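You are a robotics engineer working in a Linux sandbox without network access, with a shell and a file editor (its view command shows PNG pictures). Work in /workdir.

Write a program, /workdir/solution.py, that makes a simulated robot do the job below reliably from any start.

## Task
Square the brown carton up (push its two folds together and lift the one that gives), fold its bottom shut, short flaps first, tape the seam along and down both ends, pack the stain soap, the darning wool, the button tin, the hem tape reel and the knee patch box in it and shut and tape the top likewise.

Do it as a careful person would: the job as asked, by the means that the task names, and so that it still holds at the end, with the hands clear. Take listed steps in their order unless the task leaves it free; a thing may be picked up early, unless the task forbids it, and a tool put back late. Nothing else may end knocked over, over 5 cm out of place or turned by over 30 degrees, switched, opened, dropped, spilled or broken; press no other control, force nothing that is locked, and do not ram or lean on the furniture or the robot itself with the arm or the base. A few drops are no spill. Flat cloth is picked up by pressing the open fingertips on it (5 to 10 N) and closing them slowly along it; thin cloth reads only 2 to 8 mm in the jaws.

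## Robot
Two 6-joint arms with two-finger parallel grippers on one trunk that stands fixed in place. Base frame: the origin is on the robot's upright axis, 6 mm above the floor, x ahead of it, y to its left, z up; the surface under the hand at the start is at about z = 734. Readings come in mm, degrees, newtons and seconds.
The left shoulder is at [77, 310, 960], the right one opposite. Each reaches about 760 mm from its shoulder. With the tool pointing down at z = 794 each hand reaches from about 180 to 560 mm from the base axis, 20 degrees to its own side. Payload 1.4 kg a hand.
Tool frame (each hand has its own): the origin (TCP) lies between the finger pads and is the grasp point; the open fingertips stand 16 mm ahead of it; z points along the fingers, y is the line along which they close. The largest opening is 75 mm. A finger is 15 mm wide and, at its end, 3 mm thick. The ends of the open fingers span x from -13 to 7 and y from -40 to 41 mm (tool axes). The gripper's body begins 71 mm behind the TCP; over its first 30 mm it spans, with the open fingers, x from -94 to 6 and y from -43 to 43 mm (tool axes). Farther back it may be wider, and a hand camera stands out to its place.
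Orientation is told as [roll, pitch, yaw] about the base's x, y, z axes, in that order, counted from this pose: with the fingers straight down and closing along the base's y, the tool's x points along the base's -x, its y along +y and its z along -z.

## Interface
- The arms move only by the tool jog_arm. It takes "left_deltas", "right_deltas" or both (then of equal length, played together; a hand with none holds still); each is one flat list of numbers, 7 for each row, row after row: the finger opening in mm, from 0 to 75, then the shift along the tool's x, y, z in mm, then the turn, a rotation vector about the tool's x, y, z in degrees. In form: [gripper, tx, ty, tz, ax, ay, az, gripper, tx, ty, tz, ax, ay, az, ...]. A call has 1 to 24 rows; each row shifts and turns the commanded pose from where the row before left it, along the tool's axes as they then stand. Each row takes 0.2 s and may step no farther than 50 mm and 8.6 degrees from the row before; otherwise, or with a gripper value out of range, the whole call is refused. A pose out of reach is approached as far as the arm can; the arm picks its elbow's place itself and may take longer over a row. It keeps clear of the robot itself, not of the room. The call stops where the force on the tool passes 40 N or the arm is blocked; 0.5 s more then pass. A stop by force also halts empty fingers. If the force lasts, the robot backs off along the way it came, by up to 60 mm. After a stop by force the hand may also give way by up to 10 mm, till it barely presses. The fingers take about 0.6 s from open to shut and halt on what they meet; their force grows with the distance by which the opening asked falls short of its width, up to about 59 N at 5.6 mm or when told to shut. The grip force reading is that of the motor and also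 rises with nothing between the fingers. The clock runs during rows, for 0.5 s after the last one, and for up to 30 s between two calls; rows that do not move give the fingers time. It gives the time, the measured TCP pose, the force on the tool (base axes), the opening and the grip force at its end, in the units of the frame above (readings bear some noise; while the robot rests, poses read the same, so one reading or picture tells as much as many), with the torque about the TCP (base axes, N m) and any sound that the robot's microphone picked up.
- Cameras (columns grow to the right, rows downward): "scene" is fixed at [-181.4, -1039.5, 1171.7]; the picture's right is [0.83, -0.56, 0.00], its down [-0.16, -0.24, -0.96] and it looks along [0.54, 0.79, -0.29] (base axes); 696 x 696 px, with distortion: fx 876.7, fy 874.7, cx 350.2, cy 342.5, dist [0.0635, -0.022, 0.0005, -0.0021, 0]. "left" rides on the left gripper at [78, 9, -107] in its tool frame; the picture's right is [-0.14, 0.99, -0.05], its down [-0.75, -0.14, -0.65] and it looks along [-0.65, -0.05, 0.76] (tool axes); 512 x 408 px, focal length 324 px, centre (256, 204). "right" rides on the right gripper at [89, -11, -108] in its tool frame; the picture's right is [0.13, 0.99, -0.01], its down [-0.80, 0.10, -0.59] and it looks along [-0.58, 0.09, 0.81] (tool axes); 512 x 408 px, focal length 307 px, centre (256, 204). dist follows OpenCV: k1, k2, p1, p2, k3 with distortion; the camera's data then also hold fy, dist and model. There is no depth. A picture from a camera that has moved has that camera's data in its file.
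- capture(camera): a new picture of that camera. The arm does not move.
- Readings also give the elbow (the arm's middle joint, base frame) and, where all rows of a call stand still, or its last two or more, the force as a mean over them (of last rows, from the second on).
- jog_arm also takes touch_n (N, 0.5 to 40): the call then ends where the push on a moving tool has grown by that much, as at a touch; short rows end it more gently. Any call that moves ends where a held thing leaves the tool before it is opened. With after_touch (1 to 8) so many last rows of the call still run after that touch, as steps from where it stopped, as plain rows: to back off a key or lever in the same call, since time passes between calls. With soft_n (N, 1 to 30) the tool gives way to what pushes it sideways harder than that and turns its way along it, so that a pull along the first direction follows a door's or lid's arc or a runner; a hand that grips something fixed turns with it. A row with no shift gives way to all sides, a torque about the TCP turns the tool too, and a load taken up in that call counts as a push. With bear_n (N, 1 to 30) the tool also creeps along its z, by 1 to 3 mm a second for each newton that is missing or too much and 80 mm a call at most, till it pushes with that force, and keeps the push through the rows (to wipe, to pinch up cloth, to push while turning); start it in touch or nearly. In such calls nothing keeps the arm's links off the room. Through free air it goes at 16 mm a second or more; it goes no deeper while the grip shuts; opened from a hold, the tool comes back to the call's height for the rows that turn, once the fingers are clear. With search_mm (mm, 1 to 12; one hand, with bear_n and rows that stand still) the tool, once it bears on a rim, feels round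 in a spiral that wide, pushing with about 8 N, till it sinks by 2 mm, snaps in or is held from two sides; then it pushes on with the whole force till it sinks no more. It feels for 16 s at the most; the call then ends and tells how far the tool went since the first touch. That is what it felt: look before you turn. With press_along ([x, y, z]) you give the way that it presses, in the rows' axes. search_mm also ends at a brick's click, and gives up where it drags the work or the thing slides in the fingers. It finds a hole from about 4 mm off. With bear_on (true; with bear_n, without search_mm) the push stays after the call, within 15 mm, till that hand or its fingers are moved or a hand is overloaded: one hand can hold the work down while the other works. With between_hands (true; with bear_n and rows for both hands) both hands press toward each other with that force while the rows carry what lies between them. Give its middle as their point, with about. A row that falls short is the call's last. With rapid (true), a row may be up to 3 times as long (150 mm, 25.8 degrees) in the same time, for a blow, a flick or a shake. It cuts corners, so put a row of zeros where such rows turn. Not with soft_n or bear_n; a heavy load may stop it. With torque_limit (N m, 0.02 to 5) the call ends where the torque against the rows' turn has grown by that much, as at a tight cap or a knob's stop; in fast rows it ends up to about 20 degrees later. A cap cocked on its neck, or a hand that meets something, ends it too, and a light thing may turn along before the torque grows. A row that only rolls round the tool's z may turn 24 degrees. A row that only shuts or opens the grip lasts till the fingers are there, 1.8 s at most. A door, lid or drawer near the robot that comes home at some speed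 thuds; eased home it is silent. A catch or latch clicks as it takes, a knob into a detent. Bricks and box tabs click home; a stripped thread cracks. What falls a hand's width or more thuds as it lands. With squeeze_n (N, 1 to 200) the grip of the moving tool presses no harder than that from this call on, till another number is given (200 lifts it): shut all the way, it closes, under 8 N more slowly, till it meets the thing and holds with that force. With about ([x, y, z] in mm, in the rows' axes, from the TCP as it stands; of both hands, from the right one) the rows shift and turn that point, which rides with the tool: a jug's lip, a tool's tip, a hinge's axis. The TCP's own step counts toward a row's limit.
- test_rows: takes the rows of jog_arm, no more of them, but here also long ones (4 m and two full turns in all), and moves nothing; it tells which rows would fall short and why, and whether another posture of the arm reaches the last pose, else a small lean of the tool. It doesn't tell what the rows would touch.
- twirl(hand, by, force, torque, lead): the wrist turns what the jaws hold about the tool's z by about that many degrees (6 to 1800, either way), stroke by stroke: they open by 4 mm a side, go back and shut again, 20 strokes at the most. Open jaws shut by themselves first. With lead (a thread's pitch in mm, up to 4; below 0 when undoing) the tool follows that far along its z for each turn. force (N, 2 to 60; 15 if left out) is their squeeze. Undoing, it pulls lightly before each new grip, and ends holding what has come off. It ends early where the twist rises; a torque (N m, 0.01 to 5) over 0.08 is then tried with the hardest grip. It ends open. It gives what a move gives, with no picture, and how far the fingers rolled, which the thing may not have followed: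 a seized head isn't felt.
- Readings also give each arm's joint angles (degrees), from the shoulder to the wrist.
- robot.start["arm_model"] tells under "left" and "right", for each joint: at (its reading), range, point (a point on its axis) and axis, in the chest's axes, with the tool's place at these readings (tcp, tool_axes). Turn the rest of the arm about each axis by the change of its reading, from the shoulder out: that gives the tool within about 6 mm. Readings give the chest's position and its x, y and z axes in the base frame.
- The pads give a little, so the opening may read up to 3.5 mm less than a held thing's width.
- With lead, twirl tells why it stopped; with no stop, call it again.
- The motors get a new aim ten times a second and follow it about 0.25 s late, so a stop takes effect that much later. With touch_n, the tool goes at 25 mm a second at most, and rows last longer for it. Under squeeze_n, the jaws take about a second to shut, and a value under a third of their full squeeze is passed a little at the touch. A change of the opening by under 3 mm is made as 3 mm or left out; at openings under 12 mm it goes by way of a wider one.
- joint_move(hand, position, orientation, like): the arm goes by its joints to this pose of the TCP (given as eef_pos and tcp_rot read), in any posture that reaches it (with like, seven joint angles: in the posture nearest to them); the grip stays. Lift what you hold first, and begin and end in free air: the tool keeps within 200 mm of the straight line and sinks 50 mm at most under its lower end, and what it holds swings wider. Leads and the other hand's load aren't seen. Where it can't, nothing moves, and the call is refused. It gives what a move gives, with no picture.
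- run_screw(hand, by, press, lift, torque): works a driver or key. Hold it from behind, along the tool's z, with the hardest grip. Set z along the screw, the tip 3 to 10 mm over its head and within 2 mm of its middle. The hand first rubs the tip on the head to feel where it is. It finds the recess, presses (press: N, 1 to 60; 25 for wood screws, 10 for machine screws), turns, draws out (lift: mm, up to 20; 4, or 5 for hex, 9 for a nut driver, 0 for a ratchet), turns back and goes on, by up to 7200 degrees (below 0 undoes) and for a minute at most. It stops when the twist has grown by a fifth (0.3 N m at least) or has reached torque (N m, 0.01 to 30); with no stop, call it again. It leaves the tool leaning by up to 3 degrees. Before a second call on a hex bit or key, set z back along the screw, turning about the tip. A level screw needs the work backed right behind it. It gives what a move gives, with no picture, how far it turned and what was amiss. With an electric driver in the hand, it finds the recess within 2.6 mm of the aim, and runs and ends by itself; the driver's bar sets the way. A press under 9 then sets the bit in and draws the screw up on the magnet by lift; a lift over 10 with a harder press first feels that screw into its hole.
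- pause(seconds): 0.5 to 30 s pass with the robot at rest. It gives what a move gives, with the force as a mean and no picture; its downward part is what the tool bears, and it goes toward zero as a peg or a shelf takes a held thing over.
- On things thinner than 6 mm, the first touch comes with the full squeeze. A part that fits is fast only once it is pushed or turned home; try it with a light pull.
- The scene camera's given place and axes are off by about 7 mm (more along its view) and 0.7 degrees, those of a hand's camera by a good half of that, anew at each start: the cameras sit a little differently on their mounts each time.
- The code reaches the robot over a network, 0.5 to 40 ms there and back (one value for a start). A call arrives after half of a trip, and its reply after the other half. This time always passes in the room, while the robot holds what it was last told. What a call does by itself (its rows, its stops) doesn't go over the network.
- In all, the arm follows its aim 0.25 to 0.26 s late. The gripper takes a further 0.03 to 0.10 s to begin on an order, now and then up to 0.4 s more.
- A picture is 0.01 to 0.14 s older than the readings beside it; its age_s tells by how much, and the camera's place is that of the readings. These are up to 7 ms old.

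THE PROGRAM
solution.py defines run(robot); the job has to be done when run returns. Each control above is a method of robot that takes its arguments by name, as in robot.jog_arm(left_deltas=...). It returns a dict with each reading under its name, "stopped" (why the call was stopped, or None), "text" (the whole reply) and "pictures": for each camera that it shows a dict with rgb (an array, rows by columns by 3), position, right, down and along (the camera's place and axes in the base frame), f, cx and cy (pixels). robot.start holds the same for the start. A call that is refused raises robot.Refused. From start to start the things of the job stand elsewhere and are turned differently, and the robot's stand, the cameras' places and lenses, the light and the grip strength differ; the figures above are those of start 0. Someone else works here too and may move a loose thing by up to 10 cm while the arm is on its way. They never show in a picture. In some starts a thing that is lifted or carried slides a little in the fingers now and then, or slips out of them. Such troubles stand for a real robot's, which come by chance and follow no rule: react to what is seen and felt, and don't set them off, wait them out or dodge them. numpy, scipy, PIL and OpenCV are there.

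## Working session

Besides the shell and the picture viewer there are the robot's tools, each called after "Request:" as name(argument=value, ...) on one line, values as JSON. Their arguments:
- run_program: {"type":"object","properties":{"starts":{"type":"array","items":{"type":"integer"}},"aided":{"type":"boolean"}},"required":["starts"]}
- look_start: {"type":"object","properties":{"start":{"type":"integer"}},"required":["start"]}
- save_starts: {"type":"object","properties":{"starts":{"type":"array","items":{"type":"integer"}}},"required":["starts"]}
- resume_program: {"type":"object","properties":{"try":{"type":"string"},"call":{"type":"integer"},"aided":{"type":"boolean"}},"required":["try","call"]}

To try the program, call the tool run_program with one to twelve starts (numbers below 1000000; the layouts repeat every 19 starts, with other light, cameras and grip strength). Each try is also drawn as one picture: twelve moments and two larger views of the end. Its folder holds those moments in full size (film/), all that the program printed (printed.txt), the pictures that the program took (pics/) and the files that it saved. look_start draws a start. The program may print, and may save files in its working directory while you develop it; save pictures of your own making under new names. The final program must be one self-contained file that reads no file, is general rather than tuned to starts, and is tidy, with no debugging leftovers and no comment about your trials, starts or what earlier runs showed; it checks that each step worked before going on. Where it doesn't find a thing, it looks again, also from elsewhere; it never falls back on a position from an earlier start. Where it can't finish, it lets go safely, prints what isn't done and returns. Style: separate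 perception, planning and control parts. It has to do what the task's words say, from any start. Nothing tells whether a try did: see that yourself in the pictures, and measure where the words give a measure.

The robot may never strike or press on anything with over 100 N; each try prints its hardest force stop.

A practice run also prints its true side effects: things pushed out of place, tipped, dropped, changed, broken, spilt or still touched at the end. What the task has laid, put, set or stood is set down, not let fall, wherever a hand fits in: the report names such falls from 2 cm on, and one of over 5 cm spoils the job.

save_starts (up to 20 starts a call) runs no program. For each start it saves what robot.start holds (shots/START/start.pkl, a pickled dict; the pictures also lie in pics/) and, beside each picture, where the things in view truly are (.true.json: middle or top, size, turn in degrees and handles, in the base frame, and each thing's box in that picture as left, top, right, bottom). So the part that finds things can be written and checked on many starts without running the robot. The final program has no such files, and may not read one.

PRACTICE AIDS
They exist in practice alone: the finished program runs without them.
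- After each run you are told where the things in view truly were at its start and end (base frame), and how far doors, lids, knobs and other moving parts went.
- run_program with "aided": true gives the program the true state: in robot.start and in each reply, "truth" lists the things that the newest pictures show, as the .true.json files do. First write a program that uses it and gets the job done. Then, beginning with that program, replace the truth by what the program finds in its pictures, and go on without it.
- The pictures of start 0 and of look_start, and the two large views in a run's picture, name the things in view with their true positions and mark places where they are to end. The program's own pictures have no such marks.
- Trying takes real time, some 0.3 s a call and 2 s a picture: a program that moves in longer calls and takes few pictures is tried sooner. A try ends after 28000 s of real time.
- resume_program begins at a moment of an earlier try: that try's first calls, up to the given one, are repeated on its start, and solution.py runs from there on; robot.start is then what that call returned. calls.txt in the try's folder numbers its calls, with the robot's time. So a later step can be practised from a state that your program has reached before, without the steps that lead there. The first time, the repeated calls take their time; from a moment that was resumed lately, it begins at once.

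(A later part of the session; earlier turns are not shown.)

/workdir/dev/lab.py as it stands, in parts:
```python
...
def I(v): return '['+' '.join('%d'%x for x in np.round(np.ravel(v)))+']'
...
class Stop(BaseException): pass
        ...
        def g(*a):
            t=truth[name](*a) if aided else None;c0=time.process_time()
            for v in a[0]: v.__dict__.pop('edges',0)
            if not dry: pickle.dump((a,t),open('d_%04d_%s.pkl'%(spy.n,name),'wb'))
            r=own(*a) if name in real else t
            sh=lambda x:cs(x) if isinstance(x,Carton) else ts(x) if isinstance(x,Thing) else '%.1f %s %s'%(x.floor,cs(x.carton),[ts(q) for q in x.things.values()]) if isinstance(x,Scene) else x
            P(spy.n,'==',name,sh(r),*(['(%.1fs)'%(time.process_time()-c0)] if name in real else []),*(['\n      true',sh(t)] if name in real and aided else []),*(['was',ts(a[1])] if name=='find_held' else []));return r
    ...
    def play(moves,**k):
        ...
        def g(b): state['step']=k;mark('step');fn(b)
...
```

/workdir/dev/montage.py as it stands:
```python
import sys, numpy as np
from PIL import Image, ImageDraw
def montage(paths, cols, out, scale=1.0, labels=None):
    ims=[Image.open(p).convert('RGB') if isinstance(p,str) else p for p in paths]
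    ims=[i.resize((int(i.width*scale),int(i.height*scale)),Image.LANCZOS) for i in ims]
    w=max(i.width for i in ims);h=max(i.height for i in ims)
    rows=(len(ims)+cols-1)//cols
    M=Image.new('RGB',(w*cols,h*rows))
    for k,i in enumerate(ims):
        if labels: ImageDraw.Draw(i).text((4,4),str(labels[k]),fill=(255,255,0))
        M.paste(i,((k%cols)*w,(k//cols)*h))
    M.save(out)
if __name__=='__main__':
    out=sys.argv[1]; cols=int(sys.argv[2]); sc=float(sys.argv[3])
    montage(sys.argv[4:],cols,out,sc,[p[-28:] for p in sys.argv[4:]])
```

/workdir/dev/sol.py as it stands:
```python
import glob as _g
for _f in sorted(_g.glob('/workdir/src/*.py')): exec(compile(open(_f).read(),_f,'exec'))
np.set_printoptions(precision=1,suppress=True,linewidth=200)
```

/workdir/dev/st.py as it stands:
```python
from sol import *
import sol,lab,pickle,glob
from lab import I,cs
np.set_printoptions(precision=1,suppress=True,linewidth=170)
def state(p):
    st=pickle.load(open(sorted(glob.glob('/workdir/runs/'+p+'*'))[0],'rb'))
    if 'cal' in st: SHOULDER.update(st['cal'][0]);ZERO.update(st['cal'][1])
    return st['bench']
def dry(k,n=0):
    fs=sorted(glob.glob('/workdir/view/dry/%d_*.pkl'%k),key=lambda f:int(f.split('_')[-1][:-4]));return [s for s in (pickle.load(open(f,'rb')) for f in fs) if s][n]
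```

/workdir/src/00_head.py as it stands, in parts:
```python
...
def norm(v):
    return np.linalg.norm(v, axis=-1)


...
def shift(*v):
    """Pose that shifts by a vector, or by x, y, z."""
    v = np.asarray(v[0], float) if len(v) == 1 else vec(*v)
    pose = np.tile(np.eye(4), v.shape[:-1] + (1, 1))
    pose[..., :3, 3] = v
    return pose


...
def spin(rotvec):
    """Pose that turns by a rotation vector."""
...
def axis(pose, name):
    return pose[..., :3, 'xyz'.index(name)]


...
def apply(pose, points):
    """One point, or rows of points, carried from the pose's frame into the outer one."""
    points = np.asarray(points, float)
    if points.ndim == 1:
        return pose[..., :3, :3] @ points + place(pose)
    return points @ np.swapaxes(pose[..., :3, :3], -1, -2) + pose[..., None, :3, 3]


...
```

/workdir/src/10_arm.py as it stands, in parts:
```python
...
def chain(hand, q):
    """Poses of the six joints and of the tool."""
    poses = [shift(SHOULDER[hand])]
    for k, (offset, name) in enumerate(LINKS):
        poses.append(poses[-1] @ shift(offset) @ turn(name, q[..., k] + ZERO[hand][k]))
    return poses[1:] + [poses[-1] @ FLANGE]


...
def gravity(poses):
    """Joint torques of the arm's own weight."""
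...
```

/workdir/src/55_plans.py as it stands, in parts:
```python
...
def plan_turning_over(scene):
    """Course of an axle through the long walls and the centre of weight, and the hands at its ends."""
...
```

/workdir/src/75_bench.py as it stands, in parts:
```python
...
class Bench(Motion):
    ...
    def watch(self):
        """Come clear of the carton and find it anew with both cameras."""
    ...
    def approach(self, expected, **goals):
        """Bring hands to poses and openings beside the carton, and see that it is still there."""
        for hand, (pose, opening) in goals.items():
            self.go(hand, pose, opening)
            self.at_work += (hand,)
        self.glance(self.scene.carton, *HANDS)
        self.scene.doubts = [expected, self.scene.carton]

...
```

```bash
cd /workdir && cat > dev/h1.py <<'E'
course, tools, upturned = plan_turning_over(b.scene)
b.approach(upturned, **{hand: (tools[hand](0, 25), 0) for hand in reversed(HANDS)})
across = axis(course[0], 'y');along=axis(course[0],'x')
def T(h,off,roll,flat):
    t=tools[h](0,off);tip=apply(t,TIP);n=across*(-1 if h=='left' else 1)
    return shift(tip)@spin(roll*across)@spin(flat*np.degrees(np.cross(axis(t,'z'),n)))@shift(-tip)@t
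def hold(d,sq,lift=0,off=0,**t):
    b.play({h: Move(shift(d)@T(h,off,roll,flat),0, push=lift * Z - s * sq * across) for h, s in zip(HANDS, (1, -1))}, **t)
for roll,flat,d in((0,0,20*along),(0,.6,25*Z),(45,0,25*Z),(90,0,25*Z),(135,0,25*Z)):
    P('TEST',roll,flat,I(d));sq=7.5
    try:
        hold(0*Z,0,off=15);hold(0*Z,1,pace=6);hold(0*Z,sq,rows=5);hold(d,sq,.5,pace=7);hold(0*Z,sq,-1,pace=7);hold(0*Z,0,rows=4);hold(0*Z,0,off=15)
    except Trouble as t: P(t)
raise Stop
E
```

```text
(no output)
```

Request:
resume_program(try="067_start28", call=371, aided=true)

```text
start 28: the program ran to its end; ended at 817 s after 13 calls; force stops 0; side effects: none; picture: runs/070_start28/film.png
truly, at the start (base frame, mm): stain soap middle [585.0, 63.0, 768.0], turned -68.0 degrees; brown carton inside top [444.0, -167.0, 827.0], turned -89.0 degrees; darning wool middle [485.0, 57.0, 774.0], turned 61.0 degrees; button tin middle [385.0, 93.0, 768.0], turned 161.0 degrees; hem tape reel middle [525.0, 137.0, 768.0], turned 171.0 degrees; knee patch box middle [403.0, 161.0, 765.0], turned 139.0 degrees; brown carton left bottom flap middle [403.0, -133.0, 757.0], turned to 0.0 degrees (shut 90.0, open 0.0); brown carton front bottom flap middle [399.0, -168.0, 750.0], turned to 0.0 degrees (shut 90.0, open 0.0); brown carton back bottom flap middle [403.0, -318.0, 759.0], turned to 0.0 degrees (shut 90.0, open 0.0); brown carton left wall middle [488.0, -131.0, 757.0], turned to 2.0 degrees (shut 90.0, open 0.0); brown carton right bottom flap middle [407.0, -353.0, 753.0], turned to -0.0 degrees (shut 90.0, open 0.0); brown carton back wall middle [492.0, -316.0, 759.0], turned to 178.0 degrees (shut 90.0, open 0.0); brown carton right wall middle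 [492.0, -351.0, 753.0], turned to 2.0 degrees (shut 90.0, open 0.0); brown carton left top flap middle [572.0, -129.0, 757.0], turned to 0.0 degrees (shut 90.0, open 0.0); brown carton front top flap middle [577.0, -164.0, 750.0], turned to 0.0 degrees (shut 90.0, open 0.0); brown carton back top flap middle [580.0, -314.0, 759.0], turned to 0.0 degrees (shut 90.0, open 0.0)
truly, at the end (base frame, mm): brown carton middle [464.0, -69.0, 875.0], turned -180.0 degrees; stain soap middle [585.0, 63.0, 768.0], turned -68.0 degrees; darning wool middle [485.0, 57.0, 774.0], turned 61.0 degrees; brown carton back wall middle [459.0, -223.0, 875.0], turned to 92.3 degrees (shut 90.0, open 0.0); brown carton front top flap middle [464.0, -70.0, 786.0], turned to 0.8 degrees (shut 90.0, open 0.0); brown carton back top flap middle [459.0, -222.0, 786.0], turned to 1.1 degrees (shut 90.0, open 0.0); brown carton back bottom flap middle [459.0, -185.0, 925.0], turned to 90.3 degrees (shut 90.0, open 0.0); brown carton front bottom flap middle [465.0, -108.0, 925.0], turned to 90.3 degrees (shut 90.0, open 0.0); brown carton left bottom flap middle [535.0, -144.0, 921.0], turned to 90.4 degrees (shut 90.0, open 0.0); brown carton right wall middle [350.0, -147.0, 875.0], turned to 87.7 degrees (shut 90.0, open 0.0); brown carton left wall middle [574.0, -146.0, 875.0], turned to 87.7 degrees (shut 90.0, open 0.0); brown carton right top flap middle [350.0, -146.0, 790.0], turned to -0.0 degrees (shut 90.0, open 0.0); brown carton left top flap middle [574.0, -146.0, 790.0], turned to -0.0 degrees (shut 90.0, open 0.0); goods board middle [491.0, 101.0, 751.0], turned -102.0 degrees; red tape gun middle [504.0, -561.0, 777.0], turned 9.0 degrees; carton leaflet middle [820.0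, -195.0, 881.0], turned -71.0 degrees
truly, parts that move: brown carton left bottom flap turns from 90 (shut) to 0 (open) degrees: 0 at the start, 0 to 90.4 on the way, 90.4 at the end; brown carton front bottom flap turns from 90 (shut) to 0 (open) degrees: 0 at the start, 0 to 90.3 on the way, 90.3 at the end; brown carton back bottom flap turns from 90 (shut) to 0 (open) degrees: 0 at the start, 0 to 90.3 on the way, 90.3 at the end; brown carton left wall turns from 90 (shut) to 0 (open) degrees: 2 at the start, 2 to 87.7 on the way, 87.7 at the end; brown carton right bottom flap turns from 90 (shut) to 0 (open) degrees: -0 at the start, -0 to 90.1 on the way, 90 at the end; brown carton back wall turns from 90 (shut) to 0 (open) degrees: 178 at the start, 92.3 to 178 on the way, 92.3 at the end; brown carton right wall turns from 90 (shut) to 0 (open) degrees: 2 at the start, 2 to 87.7 on the way, 87.7 at the end; brown carton left top flap turns from 90 (shut) to 0 (open) degrees: 0 at the start, 0 to 0 on the way, -0 at the end
```

```bash
cd /workdir && dev/last | sed 's/u\[[-0-9 ]*\]//; s/<module>//; s/ l\[[-0-9 ]*\]//; s/ sq.. //' | awk '/TEST/{n=0} {n++} n<2||(n>=4&&n<=5)||/cannot|short/'
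```

```text
resumed /workdir/runs/067_start28/s_0371.pkl 0.39999999999998676
TEST 0 0 [20 0 0]
380 :12 L[460 -67 861] m[-1 3 -3] F[-1 -6 1] g0 R[460 -223 858] m[-1 -2 0] F[-2 6 1] g0
381 :12 C[461 -144 875] y-0 t0 L[480 -67 865] m[-2 3 -8] F[0 -8 0] g0 R[481 -223 862] m[-1 -2 -4] F[-1 7 0] g0
TEST 0 0.6 [0 0 25]
the right arm cannot reach
TEST 45 0 [0 0 25]
the right arm cannot reach
TEST 90 0 [0 0 25]
the left arm cannot reach
TEST 135 0 [0 0 25]
the left arm cannot reach
stopped
END 384 sim 817 real 25 cpu 2
```

```bash
cd /workdir && cat > dev/h1.py <<'E'
def hold(d,sq,lift=0,off=0,k=0,**t):
    b.play({h: Move(shift(d)@course[0]@inv(course[k])@tools[h](k,off),0, push=lift * Z - s * sq * across) for h, s in zip(HANDS, (1, -1))}, **t)
for d in (-45*Y,25*Z):
    P('TEST',I(d))
    course, tools, upturned = plan_turning_over(b.scene);across = axis(course[0], 'y')
    P(*[h[0]+I(100*(inv(course[0])@tools[h](0))[1,:2]*(1 if h=='left' else -1)) for h in HANDS])
    b.approach(b.scene.carton, **{hand: (tools[hand](0, 25), 0) for hand in reversed(HANDS)});e=d*(1-Z)
    hold(0*Z,1,pace=6);hold(0*Z,7.5,rows=5);hold(d,7.5,.5,pace=7);hold(e,7.5,-1,pace=7);hold(e,0,rows=4);hold(e,0,off=20)
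    if d[1]: b.watch()
for k in (4,5,6,7,9):
    P('TEST',k)
    try: hold(e,0,off=15,k=k);hold(e,7.5,rows=7,k=k);hold(d,7.5,.5,pace=7,k=k);hold(e,7.5,-1,pace=7,k=k);hold(e,0,off=15,k=k,rows=6)
    except Trouble as t: P(t)
raise Stop
E
```

```text
(no output)
```

Request:
resume_program(try="067_start28", call=371, aided=true)

```text
start 28: the program ran to its end; ended at 930 s after 64 calls; force stops 0; side effects: none; picture: runs/071_start28/film.png
truly, at the start (base frame, mm): stain soap middle [585.0, 63.0, 768.0], turned -68.0 degrees; brown carton inside top [444.0, -167.0, 827.0], turned -89.0 degrees; darning wool middle [485.0, 57.0, 774.0], turned 61.0 degrees; button tin middle [385.0, 93.0, 768.0], turned 161.0 degrees; hem tape reel middle [525.0, 137.0, 768.0], turned 171.0 degrees; knee patch box middle [403.0, 161.0, 765.0], turned 139.0 degrees; brown carton left bottom flap middle [403.0, -133.0, 757.0], turned to 0.0 degrees (shut 90.0, open 0.0); brown carton front bottom flap middle [399.0, -168.0, 750.0], turned to 0.0 degrees (shut 90.0, open 0.0); brown carton back bottom flap middle [403.0, -318.0, 759.0], turned to 0.0 degrees (shut 90.0, open 0.0); brown carton left wall middle [488.0, -131.0, 757.0], turned to 2.0 degrees (shut 90.0, open 0.0); brown carton right bottom flap middle [407.0, -353.0, 753.0], turned to -0.0 degrees (shut 90.0, open 0.0); brown carton back wall middle [492.0, -316.0, 759.0], turned to 178.0 degrees (shut 90.0, open 0.0); brown carton right wall middle [492.0, -351.0, 753.0], turned to 2.0 degrees (shut 90.0, open 0.0); brown carton left top flap middle [572.0, -129.0, 757.0], turned to 0.0 degrees (shut 90.0, open 0.0); brown carton front top flap middle [577.0, -164.0, 750.0], turned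 to 0.0 degrees (shut 90.0, open 0.0); brown carton back top flap middle [580.0, -314.0, 759.0], turned to 0.0 degrees (shut 90.0, open 0.0)
truly, at the end (base frame, mm): brown carton middle [460.0, -106.0, 875.0], turned -180.0 degrees; stain soap middle [585.0, 63.0, 768.0], turned -68.0 degrees; brown carton inside top [461.0, -183.0, 919.0], turned -180.0 degrees; brown carton back wall middle [456.0, -260.0, 875.0], turned to 92.3 degrees (shut 90.0, open 0.0); brown carton front top flap middle [460.0, -107.0, 786.0], turned to 0.5 degrees (shut 90.0, open 0.0); brown carton back bottom flap middle [455.0, -222.0, 925.0], turned to 90.2 degrees (shut 90.0, open 0.0); brown carton back top flap middle [456.0, -259.0, 786.0], turned to 0.8 degrees (shut 90.0, open 0.0); brown carton front bottom flap middle [461.0, -145.0, 925.0], turned to 90.2 degrees (shut 90.0, open 0.0); brown carton right bottom flap middle [384.0, -185.0, 922.0], turned to 89.9 degrees (shut 90.0, open 0.0); brown carton left bottom flap middle [532.0, -181.0, 921.0], turned to 90.2 degrees (shut 90.0, open 0.0); brown carton left wall middle [570.0, -182.0, 875.0], turned to 87.7 degrees (shut 90.0, open 0.0); brown carton left top flap middle [570.0, -182.0, 790.0], turned to -0.0 degrees (shut 90.0, open 0.0); brown carton right top flap middle [346.0, -184.0, 790.0], turned to 0.0 degrees (shut 90.0, open 0.0); goods board middle [491.0, 101.0, 751.0], turned -102.0 degrees; red tape gun middle [504.0, -561.0, 777.0], turned 9.0 degrees; carton leaflet middle [820.0, -195.0, 881.0], turned -71.0 degrees
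truly, parts that move: brown carton left bottom flap turns from 90 (shut) to 0 (open) degrees: 0 at the start, 0 to 90.4 on the way, 90.2 at the end; brown carton front bottom flap turns from 90 (shut) to 0 (open) degrees: 0 at the start, 0 to 90.3 on the way, 90.2 at the end; brown carton back bottom flap turns from 90 (shut) to 0 (open) degrees: 0 at the start, 0 to 90.3 on the way, 90.2 at the end; brown carton left wall turns from 90 (shut) to 0 (open) degrees: 2 at the start, 2 to 87.7 on the way, 87.7 at the end; brown carton right bottom flap turns from 90 (shut) to 0 (open) degrees: -0 at the start, -0 to 90.1 on the way, 89.9 at the end; brown carton back wall turns from 90 (shut) to 0 (open) degrees: 178 at the start, 92.3 to 178 on the way, 92.3 at the end; brown carton right wall turns from 90 (shut) to 0 (open) degrees: 2 at the start, 2 to 87.7 on the way, 87.7 at the end; brown carton left top flap turns from 90 (shut) to 0 (open) degrees: 0 at the start, 0 to 0 on the way, -0 at the end
```

```bash
cd /workdir && dev/last | sed 's/u\[[-0-9 ]*\]//; s/<module>//; s/ l\[[-0-9 ]*\]//; s/ sq.. //' | grep "TEST\|^l\|C\[\|cannot" | cut -c1-60
```

```text
TEST [0 -45 0]
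l[27 -39] r[33 -20]
378 :8 C[461 -145 875] y-180 t0 L[460 -67 860] m[-2 3 -2] F[
380 :8 C[462 -192 875] y177 t0 L[463 -115 870] m[-5 6 -12] F
381 :8 C[462 -193 875] y177 t0 L[462 -116 868] m[-3 7 -10] F
382 :8 C[463 -193 875] y177 t0 L[463 -114 864] m[-5 5 -7] F[
      true C[460 -184 875] y174 t0
398 == find_carton C[458 -183 872] y174 t1 (0.9s) 
      true C[460 -184 875] y174 t0
TEST [0 0 25]
l[34 -35] r[33 -19]
406 :8 C[461 -184 875] y174 t0 L[466 -107 860] m[1 4 -2] F[-
407 :8 C[460 -183 875] y173 t0 L[465 -106 887] m[2 3 -4] F[-
TEST 4
412 :12 C[460 -185 875] y173 t0 L[462 -108 859] m[4 5 0] F[-
413 :12 C[460 -183 875] y174 t0 L[463 -107 885] m[4 4 -1] F[
414 :12 C[460 -182 876] y173 t1 L[459 -105 847] m[8 1 11] F[
415 :12 C[461 -185 875] y174 t0 L[468 -89 861] m[0 0 -3] F[2
TEST 5
417 :12 C[461 -186 875] y174 t0 L[461 -109 860] m[5 5 -1] F[
418 :12 C[461 -184 875] y174 t0 L[462 -107 884] m[4 4 0] F[-
419 :12 C[461 -183 875] y173 t0 L[462 -106 850] m[5 3 9] F[-
420 :12 C[460 -186 875] y174 t0 L[470 -89 858] m[-2 0 1] F[1
TEST 6
422 :12 C[460 -183 875] y172 t0 L[460 -106 854] m[7 2 4] F[-
423 :12 C[454 -182 875] y167 t0 L[469 -107 885] m[-3 4 -1] F
424 :12 C[454 -180 875] y167 t1 L[464 -103 850] m[2 0 9] F[-
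425 :12 C[454 -184 875] y168 t0 L[468 -89 856] m[0 1 2] F[0 
TEST 7
427 :12 C[455 -181 875] y170 t0 L[462 -105 856] m[4 2 3] F[-
428 :12 C[457 -179 900] y171 t12 L[460 -105 873] m[6 1 11] F
429 :12 C[456 -178 880] y173 t5 L[459 -103 848] m[8 -1 11] F
430 :12 C[455 -183 875] y173 t0 L[468 -86 850] m[0 -2 8] F[0
TEST 9
432 :12 C[458 -184 876] y179 t1 L[461 -105 857] m[6 2 1] F[0
433 :12 C[463 -182 901] y-177 t13 L[452 -107 870] m[15 3 13]
434 :12 C[463 -182 885] y-175 t9 L[452 -106 850] m[15 3 9] F
435 :12 C[458 -183 875] y-179 t0 L[462 -87 846] m[6 -1 12] F
```

```bash
cd /workdir
cat > dev/x7.py <<'E'
from st import *
np.set_printoptions(precision=2)
for s in (26,27,28,29,30,33):
  L=np.loadtxt('/workdir/runs/067_start%d/lag.txt'%s);L=L[L[:,0]<{26:539,27:475,29:595,30:561}.get(s,999)]
  for h in(1,):
    l=L[(L[:,1]==h)&(L[:,2]==1)&(L[:,3]==0)&(norm(L[:,22:25])==0)];q,lag,sl=l[:,4:10],l[:,10:16],l[:,16:22];g=gravity(chain(HANDS[h],q));o=[]
    for j in (0,1,2,3,4):
        r=lag[:,j]-sl[:,j];A=np.c_[np.ones(len(r)),sl[:,j],g[:,j] if j else q[:,0]/30]
        x1=np.linalg.lstsq(A[:,:2],r,rcond=None)[0];x=np.linalg.lstsq(A,r,rcond=None)[0];o.append('%.2f>%.2f>%.2f%s'%(r.std(),(r-A[:,:2]@x1).std(),(r-A@x).std(),I(100*x)))
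    print(s,len(l),*o)
E
dev/py dev/x7.py; dev/py dev/ov.py 0.7 4 067_start26/d_0503 067_start26/d_0505 067_start26/d_0507 067_start26/d_0510 $(grep -H "still_there False" runs/067_start{27,29,30}/log.txt | sed 's/runs.\(.*\).log.txt:\([0-9]*\).*/\1\/d_0\2/' | head -8); grep -c "still_there False" runs/067*/log.txt | tr '\n' ' '
```

```text
26 53 0.36>0.35>0.34[25 -26 5] 0.33>0.33>0.33[-8 -4 1] 0.50>0.48>0.48[-46 13 5] 0.38>0.38>0.38[-7 4 -5] 0.30>0.30>0.27[-18 0 -47]
27 52 0.22>0.22>0.21[4 6 5] 0.45>0.41>0.39[-25 -5 -5] 0.71>0.67>0.67[22 -22 2] 0.48>0.48>0.46[-29 2 28] 0.25>0.22>0.21[0 -15 -21]
28 50 0.38>0.38>0.32[-21 20 -27] 0.31>0.31>0.31[-15 0 -1] 0.41>0.41>0.40[-105 1 17] 0.37>0.33>0.32[3 -16 -13] 0.35>0.29>0.28[26 22 30]
29 55 0.24>0.24>0.24[17 -12 4] 0.44>0.40>0.40[-12 17 -1] 0.64>0.62>0.61[-80 15 15] 0.51>0.47>0.47[-36 17 2] 0.26>0.26>0.25[-4 -6 -34]
30 52 0.40>0.39>0.35[27 -32 20] 0.44>0.44>0.43[-45 -1 2] 0.59>0.59>0.58[-46 -9 12] 0.61>0.52>0.52[-16 -25 1] 0.42>0.42>0.38[-11 -7 -74]
33 49 0.56>0.56>0.55[-41 -10 -10] 0.46>0.44>0.44[-23 -9 -1] 0.66>0.66>0.66[-1 1 2] 0.31>0.30>0.30[-18 6 -2] 0.44>0.42>0.38[38 23 76]
runs/067_start26/log.txt:1 runs/067_start27/log.txt:3 runs/067_start28/log.txt:1 runs/067_start29/log.txt:4 runs/067_start30/log.txt:2 runs/067_start33/log.txt:0 Traceback (most recent call last):
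  File "/workdir/dev/ov.py", line 28, in <module>
    a,t=load(p);it+=[(v,t if bl(t) else a[2] if len(a)>2 else None) for v in a[0]]
        ~~~~^^^
  File "/workdir/dev/ov.py", line 24, in load
    def load(p): return pickle.load(open(sorted(glob.glob('/workdir/runs/'+p+'*'))[0],'rb'))
                                         ~~~~~~~~~~~~~~~~~~~~~~~~~~~~~~~~~~~~~~~~~^^^
IndexError: list index out of range
```

View /workdir/view/a.png

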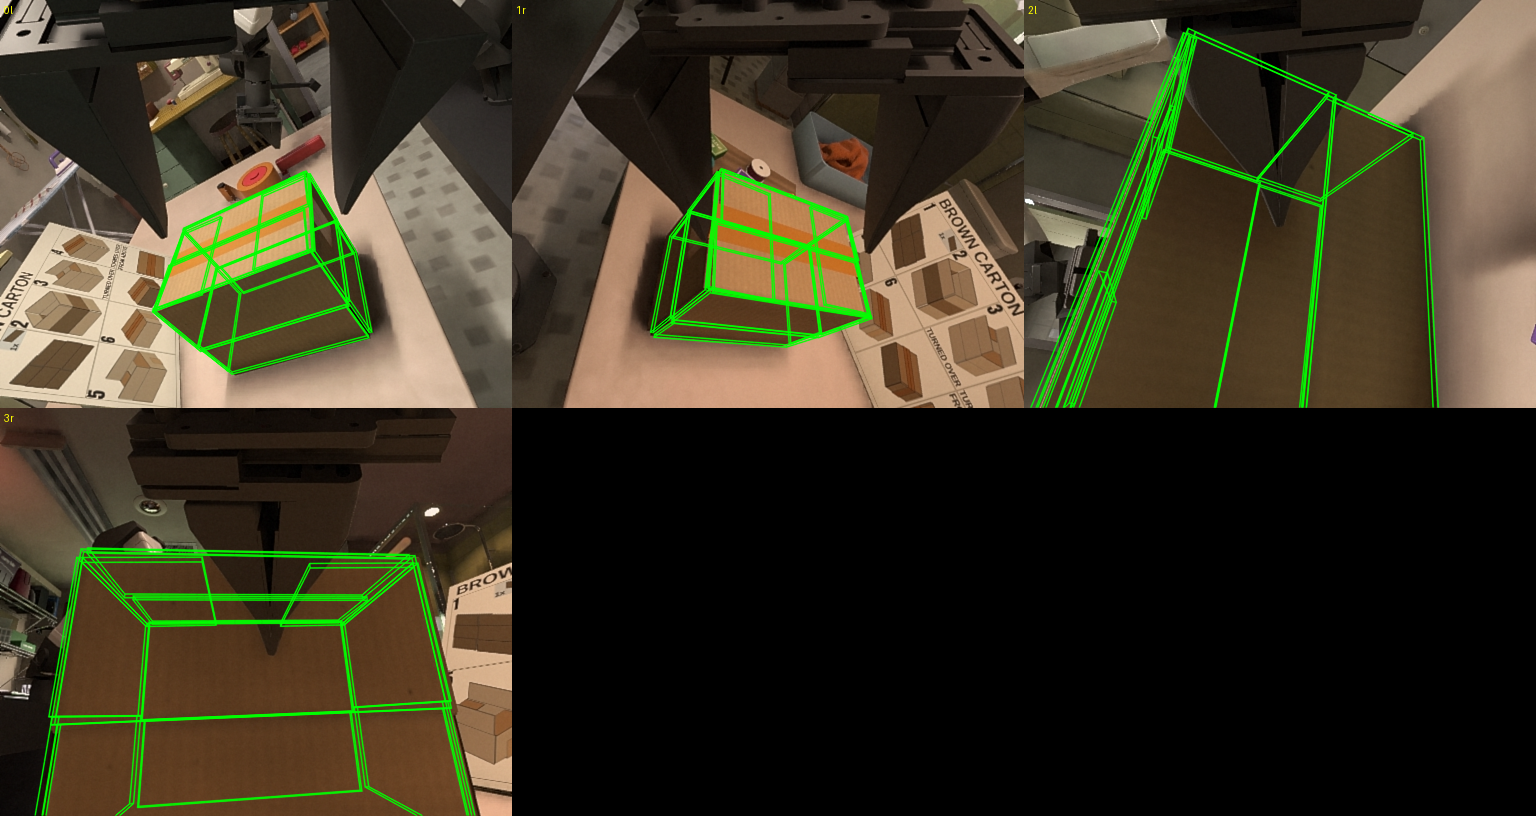

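```bash
cd /workdir && L=$(grep -H "still_there False" runs/067_start*/log.txt | sed 's/runs.\(.*\).log.txt:\([0-9]*\).*/\1 \2/' | awk '{printf "%s/d_%04d ",$1,$2}'); echo $L; dev/py dev/ov.py 0.6 5 $L 067_start26/d_0505 067_start26/d_0507; grep -A6 "still_there False" runs/067_start{27,29,30}/log.txt | grep "find_thing\|true \[" | cut -c1-100; grep -A1 "MARK.*stain" -A4 runs/067_start{27,29,30}/log.txt | grep "true \[" | cut -c1-80
```

```text
067_start26/d_0503 067_start27/d_0236 067_start27/d_0431 067_start27/d_0502 067_start28/d_0293 067_start29/d_0096 067_start29/d_0409 067_start29/d_0490 067_start29/d_0577 067_start30/d_0421 067_start30/d_0539
runs/067_start27/log.txt-435 == find_thing [377 9 746] y29 (0.3s) 
runs/067_start27/log.txt-      true [380 12 751] y28
runs/067_start29/log.txt-412 == find_thing [546 135 754] y57 (0.3s) 
runs/067_start29/log.txt-      true [551 136 761] y57
runs/067_start29/log.txt-579 == find_thing None (0.1s) 
runs/067_start29/log.txt-      true [394 -191 775] y98
runs/067_start29/log.txt-581 == find_thing None (0.2s) 
runs/067_start30/log.txt-424 == find_thing [552 166 763] y107 (0.3s) 
runs/067_start30/log.txt-      true [557 165 768] y107
runs/067_start30/log.txt-541 == find_thing None (0.1s) 
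runs/067_start30/log.txt-      true [399 -172 780] y96
runs/067_start30/log.txt-543 == find_thing None (0.2s) 
runs/067_start27/log.txt-      true [537 215 757] y75
runs/067_start27/log.txt-      true [380 12 751] y28
runs/067_start27/log.txt-      true [380 12 751] y28
runs/067_start29/log.txt-      true [551 136 761] y57
runs/067_start29/log.txt-      true [551 136 761] y57
runs/067_start29/log.txt-      true [364 5 755] y2
runs/067_start30/log.txt-      true [602 122 768] y107
runs/067_start30/log.txt-      true [557 165 768] y107
runs/067_start30/log.txt-      true [502 -20 762] y20
```

View /workdir/view/a.png

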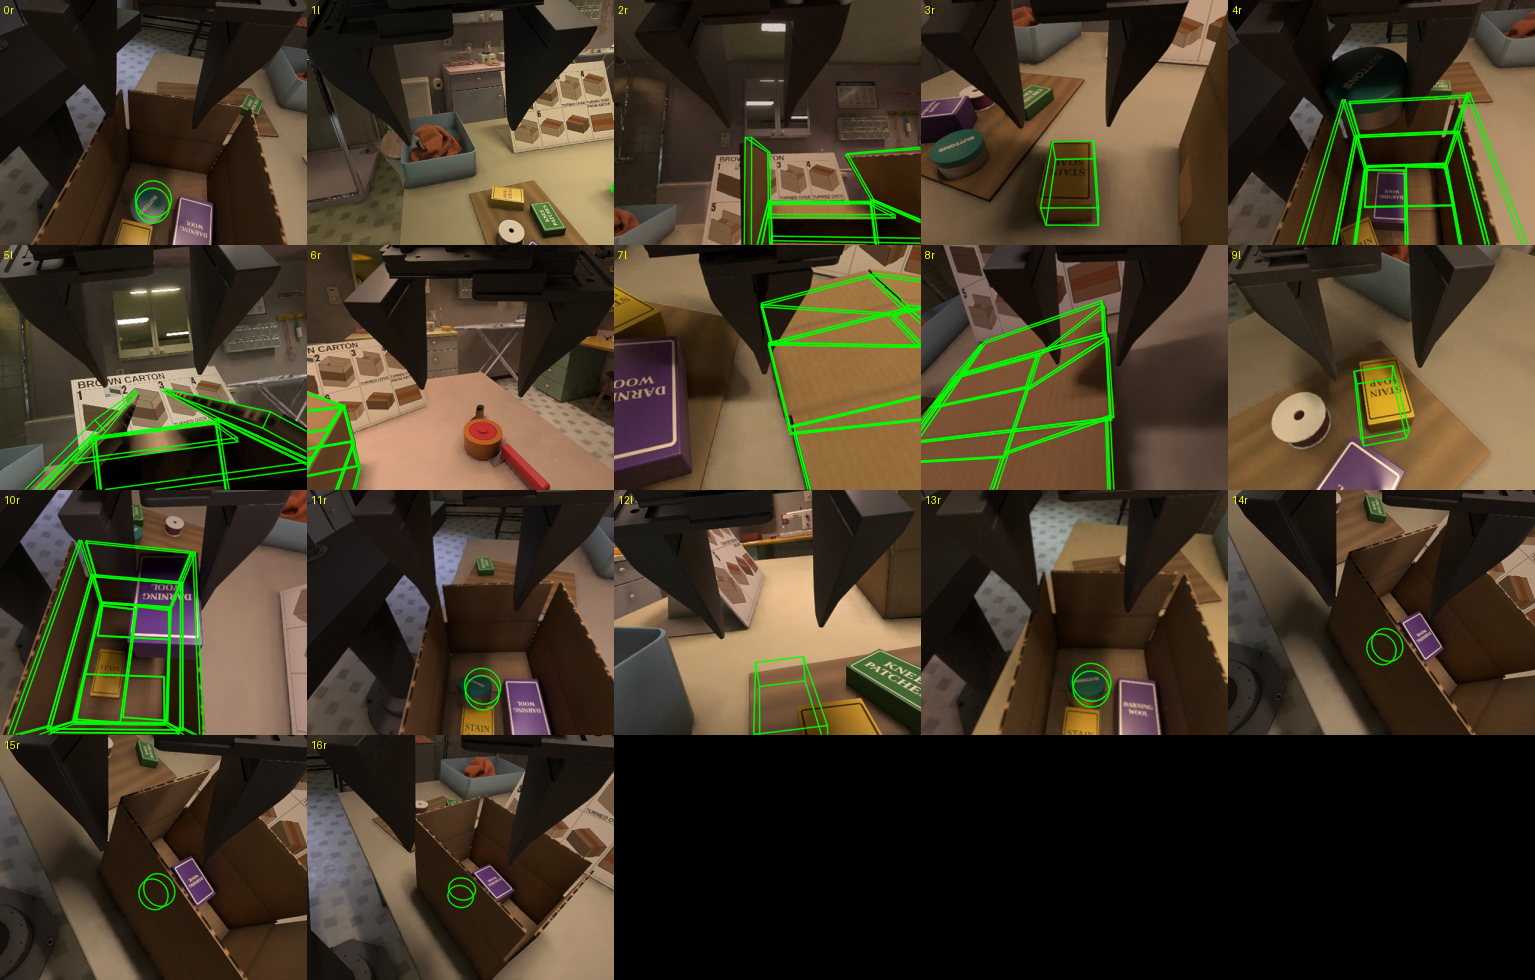

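```bash
cd /workdir; wc -l src/*; cat src/10_arm.py
```

```text
   173 src/00_head.py
   103 src/10_arm.py
   182 src/20_things.py
   158 src/30_cameras.py
   184 src/35_fitting.py
   136 src/40_finding.py
    73 src/50_paths.py
   517 src/55_plans.py
   210 src/70_control.py
   173 src/75_bench.py
   225 src/80_carton.py
   151 src/82_things.py
    88 src/90_job.py
  2373 total
# ============================================================== model: arms

HANDS = ('left', 'right')
OTHER = {'left': 'right', 'right': 'left'}
MOUNTED = {'left': vec(60, 300, 960), 'right': vec(60, -300, 960)}
SHOULDER, ZERO = dict(MOUNTED), {hand: np.zeros(6) for hand in HANDS}       # set by the calibration
LINKS = (((0, 0, 0), 'z'), ((20, 0, 0), 'y'), ((0, 0, 264), 'y'),
         ((245, 0, 60), 'y'), ((74, 0, 0), 'z'), ((0, 0, 0), 'x'))
FLANGE = shift(166.3, 0, -44) @ turn('y', 90)
LOWEST = vec(-140, -88, -66, -88, -88, -118)
HIGHEST = vec(140, 118, 85, 88, 88, 118)
STIFFNESS = np.radians(vec(80, 80, 80, 10, 10, 10))    # N m for each degree of lag
FRICTION = vec(.45, .45, .45, 1.05, 1, .85)            # lag that overcomes a joint's friction
DRAG = vec(.13, .13, .12, .4, .2, 0)                   # more of that lag for each N m of load
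FLEX = vec(0, .03, .02, .35, .25, .3)                  # unread bending, degrees for each N m
PLAY = vec(.18, .15, .15, .06, .18, 0)                 # unread backlash
TIP = vec(-6, 0, 16)                                   # shut fingertips, in the tool frame
BODY = [Block(shift(-28, 0, 660), vec(200, 447, 200)), Block(shift(-40, 0, 1300), vec(60, 40, 500)),
        Block(shift(60, 300, 920), vec(55, 55, 100)), Block(shift(60, -300, 920), vec(55, 55, 100))]


def chain(hand, q):
    """Poses of the six joints and of the tool."""
    poses = [shift(SHOULDER[hand])]
    for k, (offset, name) in enumerate(LINKS):
        poses.append(poses[-1] @ shift(offset) @ turn(name, q[..., k] + ZERO[hand][k]))
    return poses[1:] + [poses[-1] @ FLANGE]


def forward(hand, q):
    return chain(hand, q)[-1]


def inverse(hand, tool):
    """Joint angles with the elbow up; beyond reach the elbow is past its range."""
    wrist = tool @ inv(FLANGE)
    w = place(wrist) - SHOULDER[hand]
    q1 = atan2(w[..., 1], w[..., 0])
    m = turn('z', -q1) @ wrist
    pitch = atan2(-m[..., 2, 0], m[..., 0, 0])
    q5 = 90 - acos(m[..., 1, 0])
    q6 = atan2(-m[..., 1, 2], m[..., 1, 1])
    out = norm(w[..., :2]) - 20 - 74 * cos(pitch)
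    up = w[..., 2] + 74 * sin(pitch)
    upper, fore, span = 264, np.hypot(245, 60), np.hypot(out, up)
    q2 = 90 - atan2(up, out) - acos((upper**2 + span**2 - fore**2) / (2 * upper * span))
    q3 = 90 + atan2(60, 245) - acos((upper**2 + fore**2 - span**2) / (2 * upper * fore))
    q3 = q3 - np.maximum(span - upper - fore, 0)
    return vec(q1, q2, q3, pitch - q2 - q3, q5, q6) - ZERO[hand]


def told_tool(hand, q):
    """The tool's pose as the robot reckons it, without the calibration."""
    return shift(MOUNTED[hand] - SHOULDER[hand]) @ forward(hand, q - ZERO[hand])


def told_joints(hand, tool):
    return inverse(hand, shift(SHOULDER[hand] - MOUNTED[hand]) @ tool) + ZERO[hand]


def joint_room(q):
    return np.minimum(q - LOWEST, HIGHEST - q).min(-1)


def levers(poses, point):
    """Joint torques (6 x 3, N m) of unit forces at a point."""
    return np.stack([np.cross(axis(pose, name), point - place(pose))
                     for pose, (_, name) in zip(poses, LINKS)], -2) / 1000


def gravity(poses):
    """Joint torques of the arm's own weight."""
    at = [place(pose) for pose in poses]
    weights = (((at[1] + at[2]) / 2, 12.8), ((at[2] + at[3]) / 2, 8.8), (at[4], 4.4),
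               (apply(poses[5], (40, 0, 0)), 3.9), (apply(poses[6], (-30, 0, -90)), 6.9))
    return -sum(weight * levers(poses, point)[..., 2] * (np.arange(6) <= link)
                for link, (point, weight) in enumerate(weights, 1))


def true_joints(hand, read, lag):
    """Joint angles of the links, given those of the motors and their lag behind the command."""
    torque = gravity(chain(hand, read)) - STIFFNESS * lag
    return read + FLEX * torque + PLAY * np.tanh(torque / vec(.2, .2, .2, .05, .05, .05))


def hand_balls(hand, opening):
    """Balls (x, y, z, radius) that cover a hand and its camera, in the tool frame."""
    finger = [(-3, 1, 11, 4), (-7, 3, -15, 8), (-14, 5, -38, 13), (-10, 5, -60, 14), (-42, 5, -58, 14)]
    balls = [(x, side * (opening / 2 + y), z, r) for side in (1, -1) for x, y, z, r in finger]
    balls += [(x, y, -80, 12) for x in (-84, -58, -31, -4) for y in (-33, 0, 33)]
    balls += [(x, 0, x / 6 - 132, 8) for x in (5, 23, 41, 59)]
    balls += [(-44, 0, -120, 32), (-44, 0, -166, 36), (89, 8 if hand == 'left' else -8, -116, 19)]
    return np.array(balls, float)


def arm_balls(hand, q, carried):
    """Centres and radii of balls that cover the arm and the balls that its tool carries."""
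    poses = chain(hand, q)
    shoulder, elbow, wrist = (place(pose) for pose in poses[1:4])
    links = [apply(poses[4], (0, 0, 46)), *(wrist + s * (elbow - wrist) for s in (0, .25, .5, .75, 1)),
             .6 * elbow + .4 * shoulder]
    centres = np.concatenate([apply(poses[6], carried[:, :3]), np.stack(links, -2)], -2)
    return centres, np.r_[carried[:, 3], 33, 40, 38, 38, 45, 55, 45]
```

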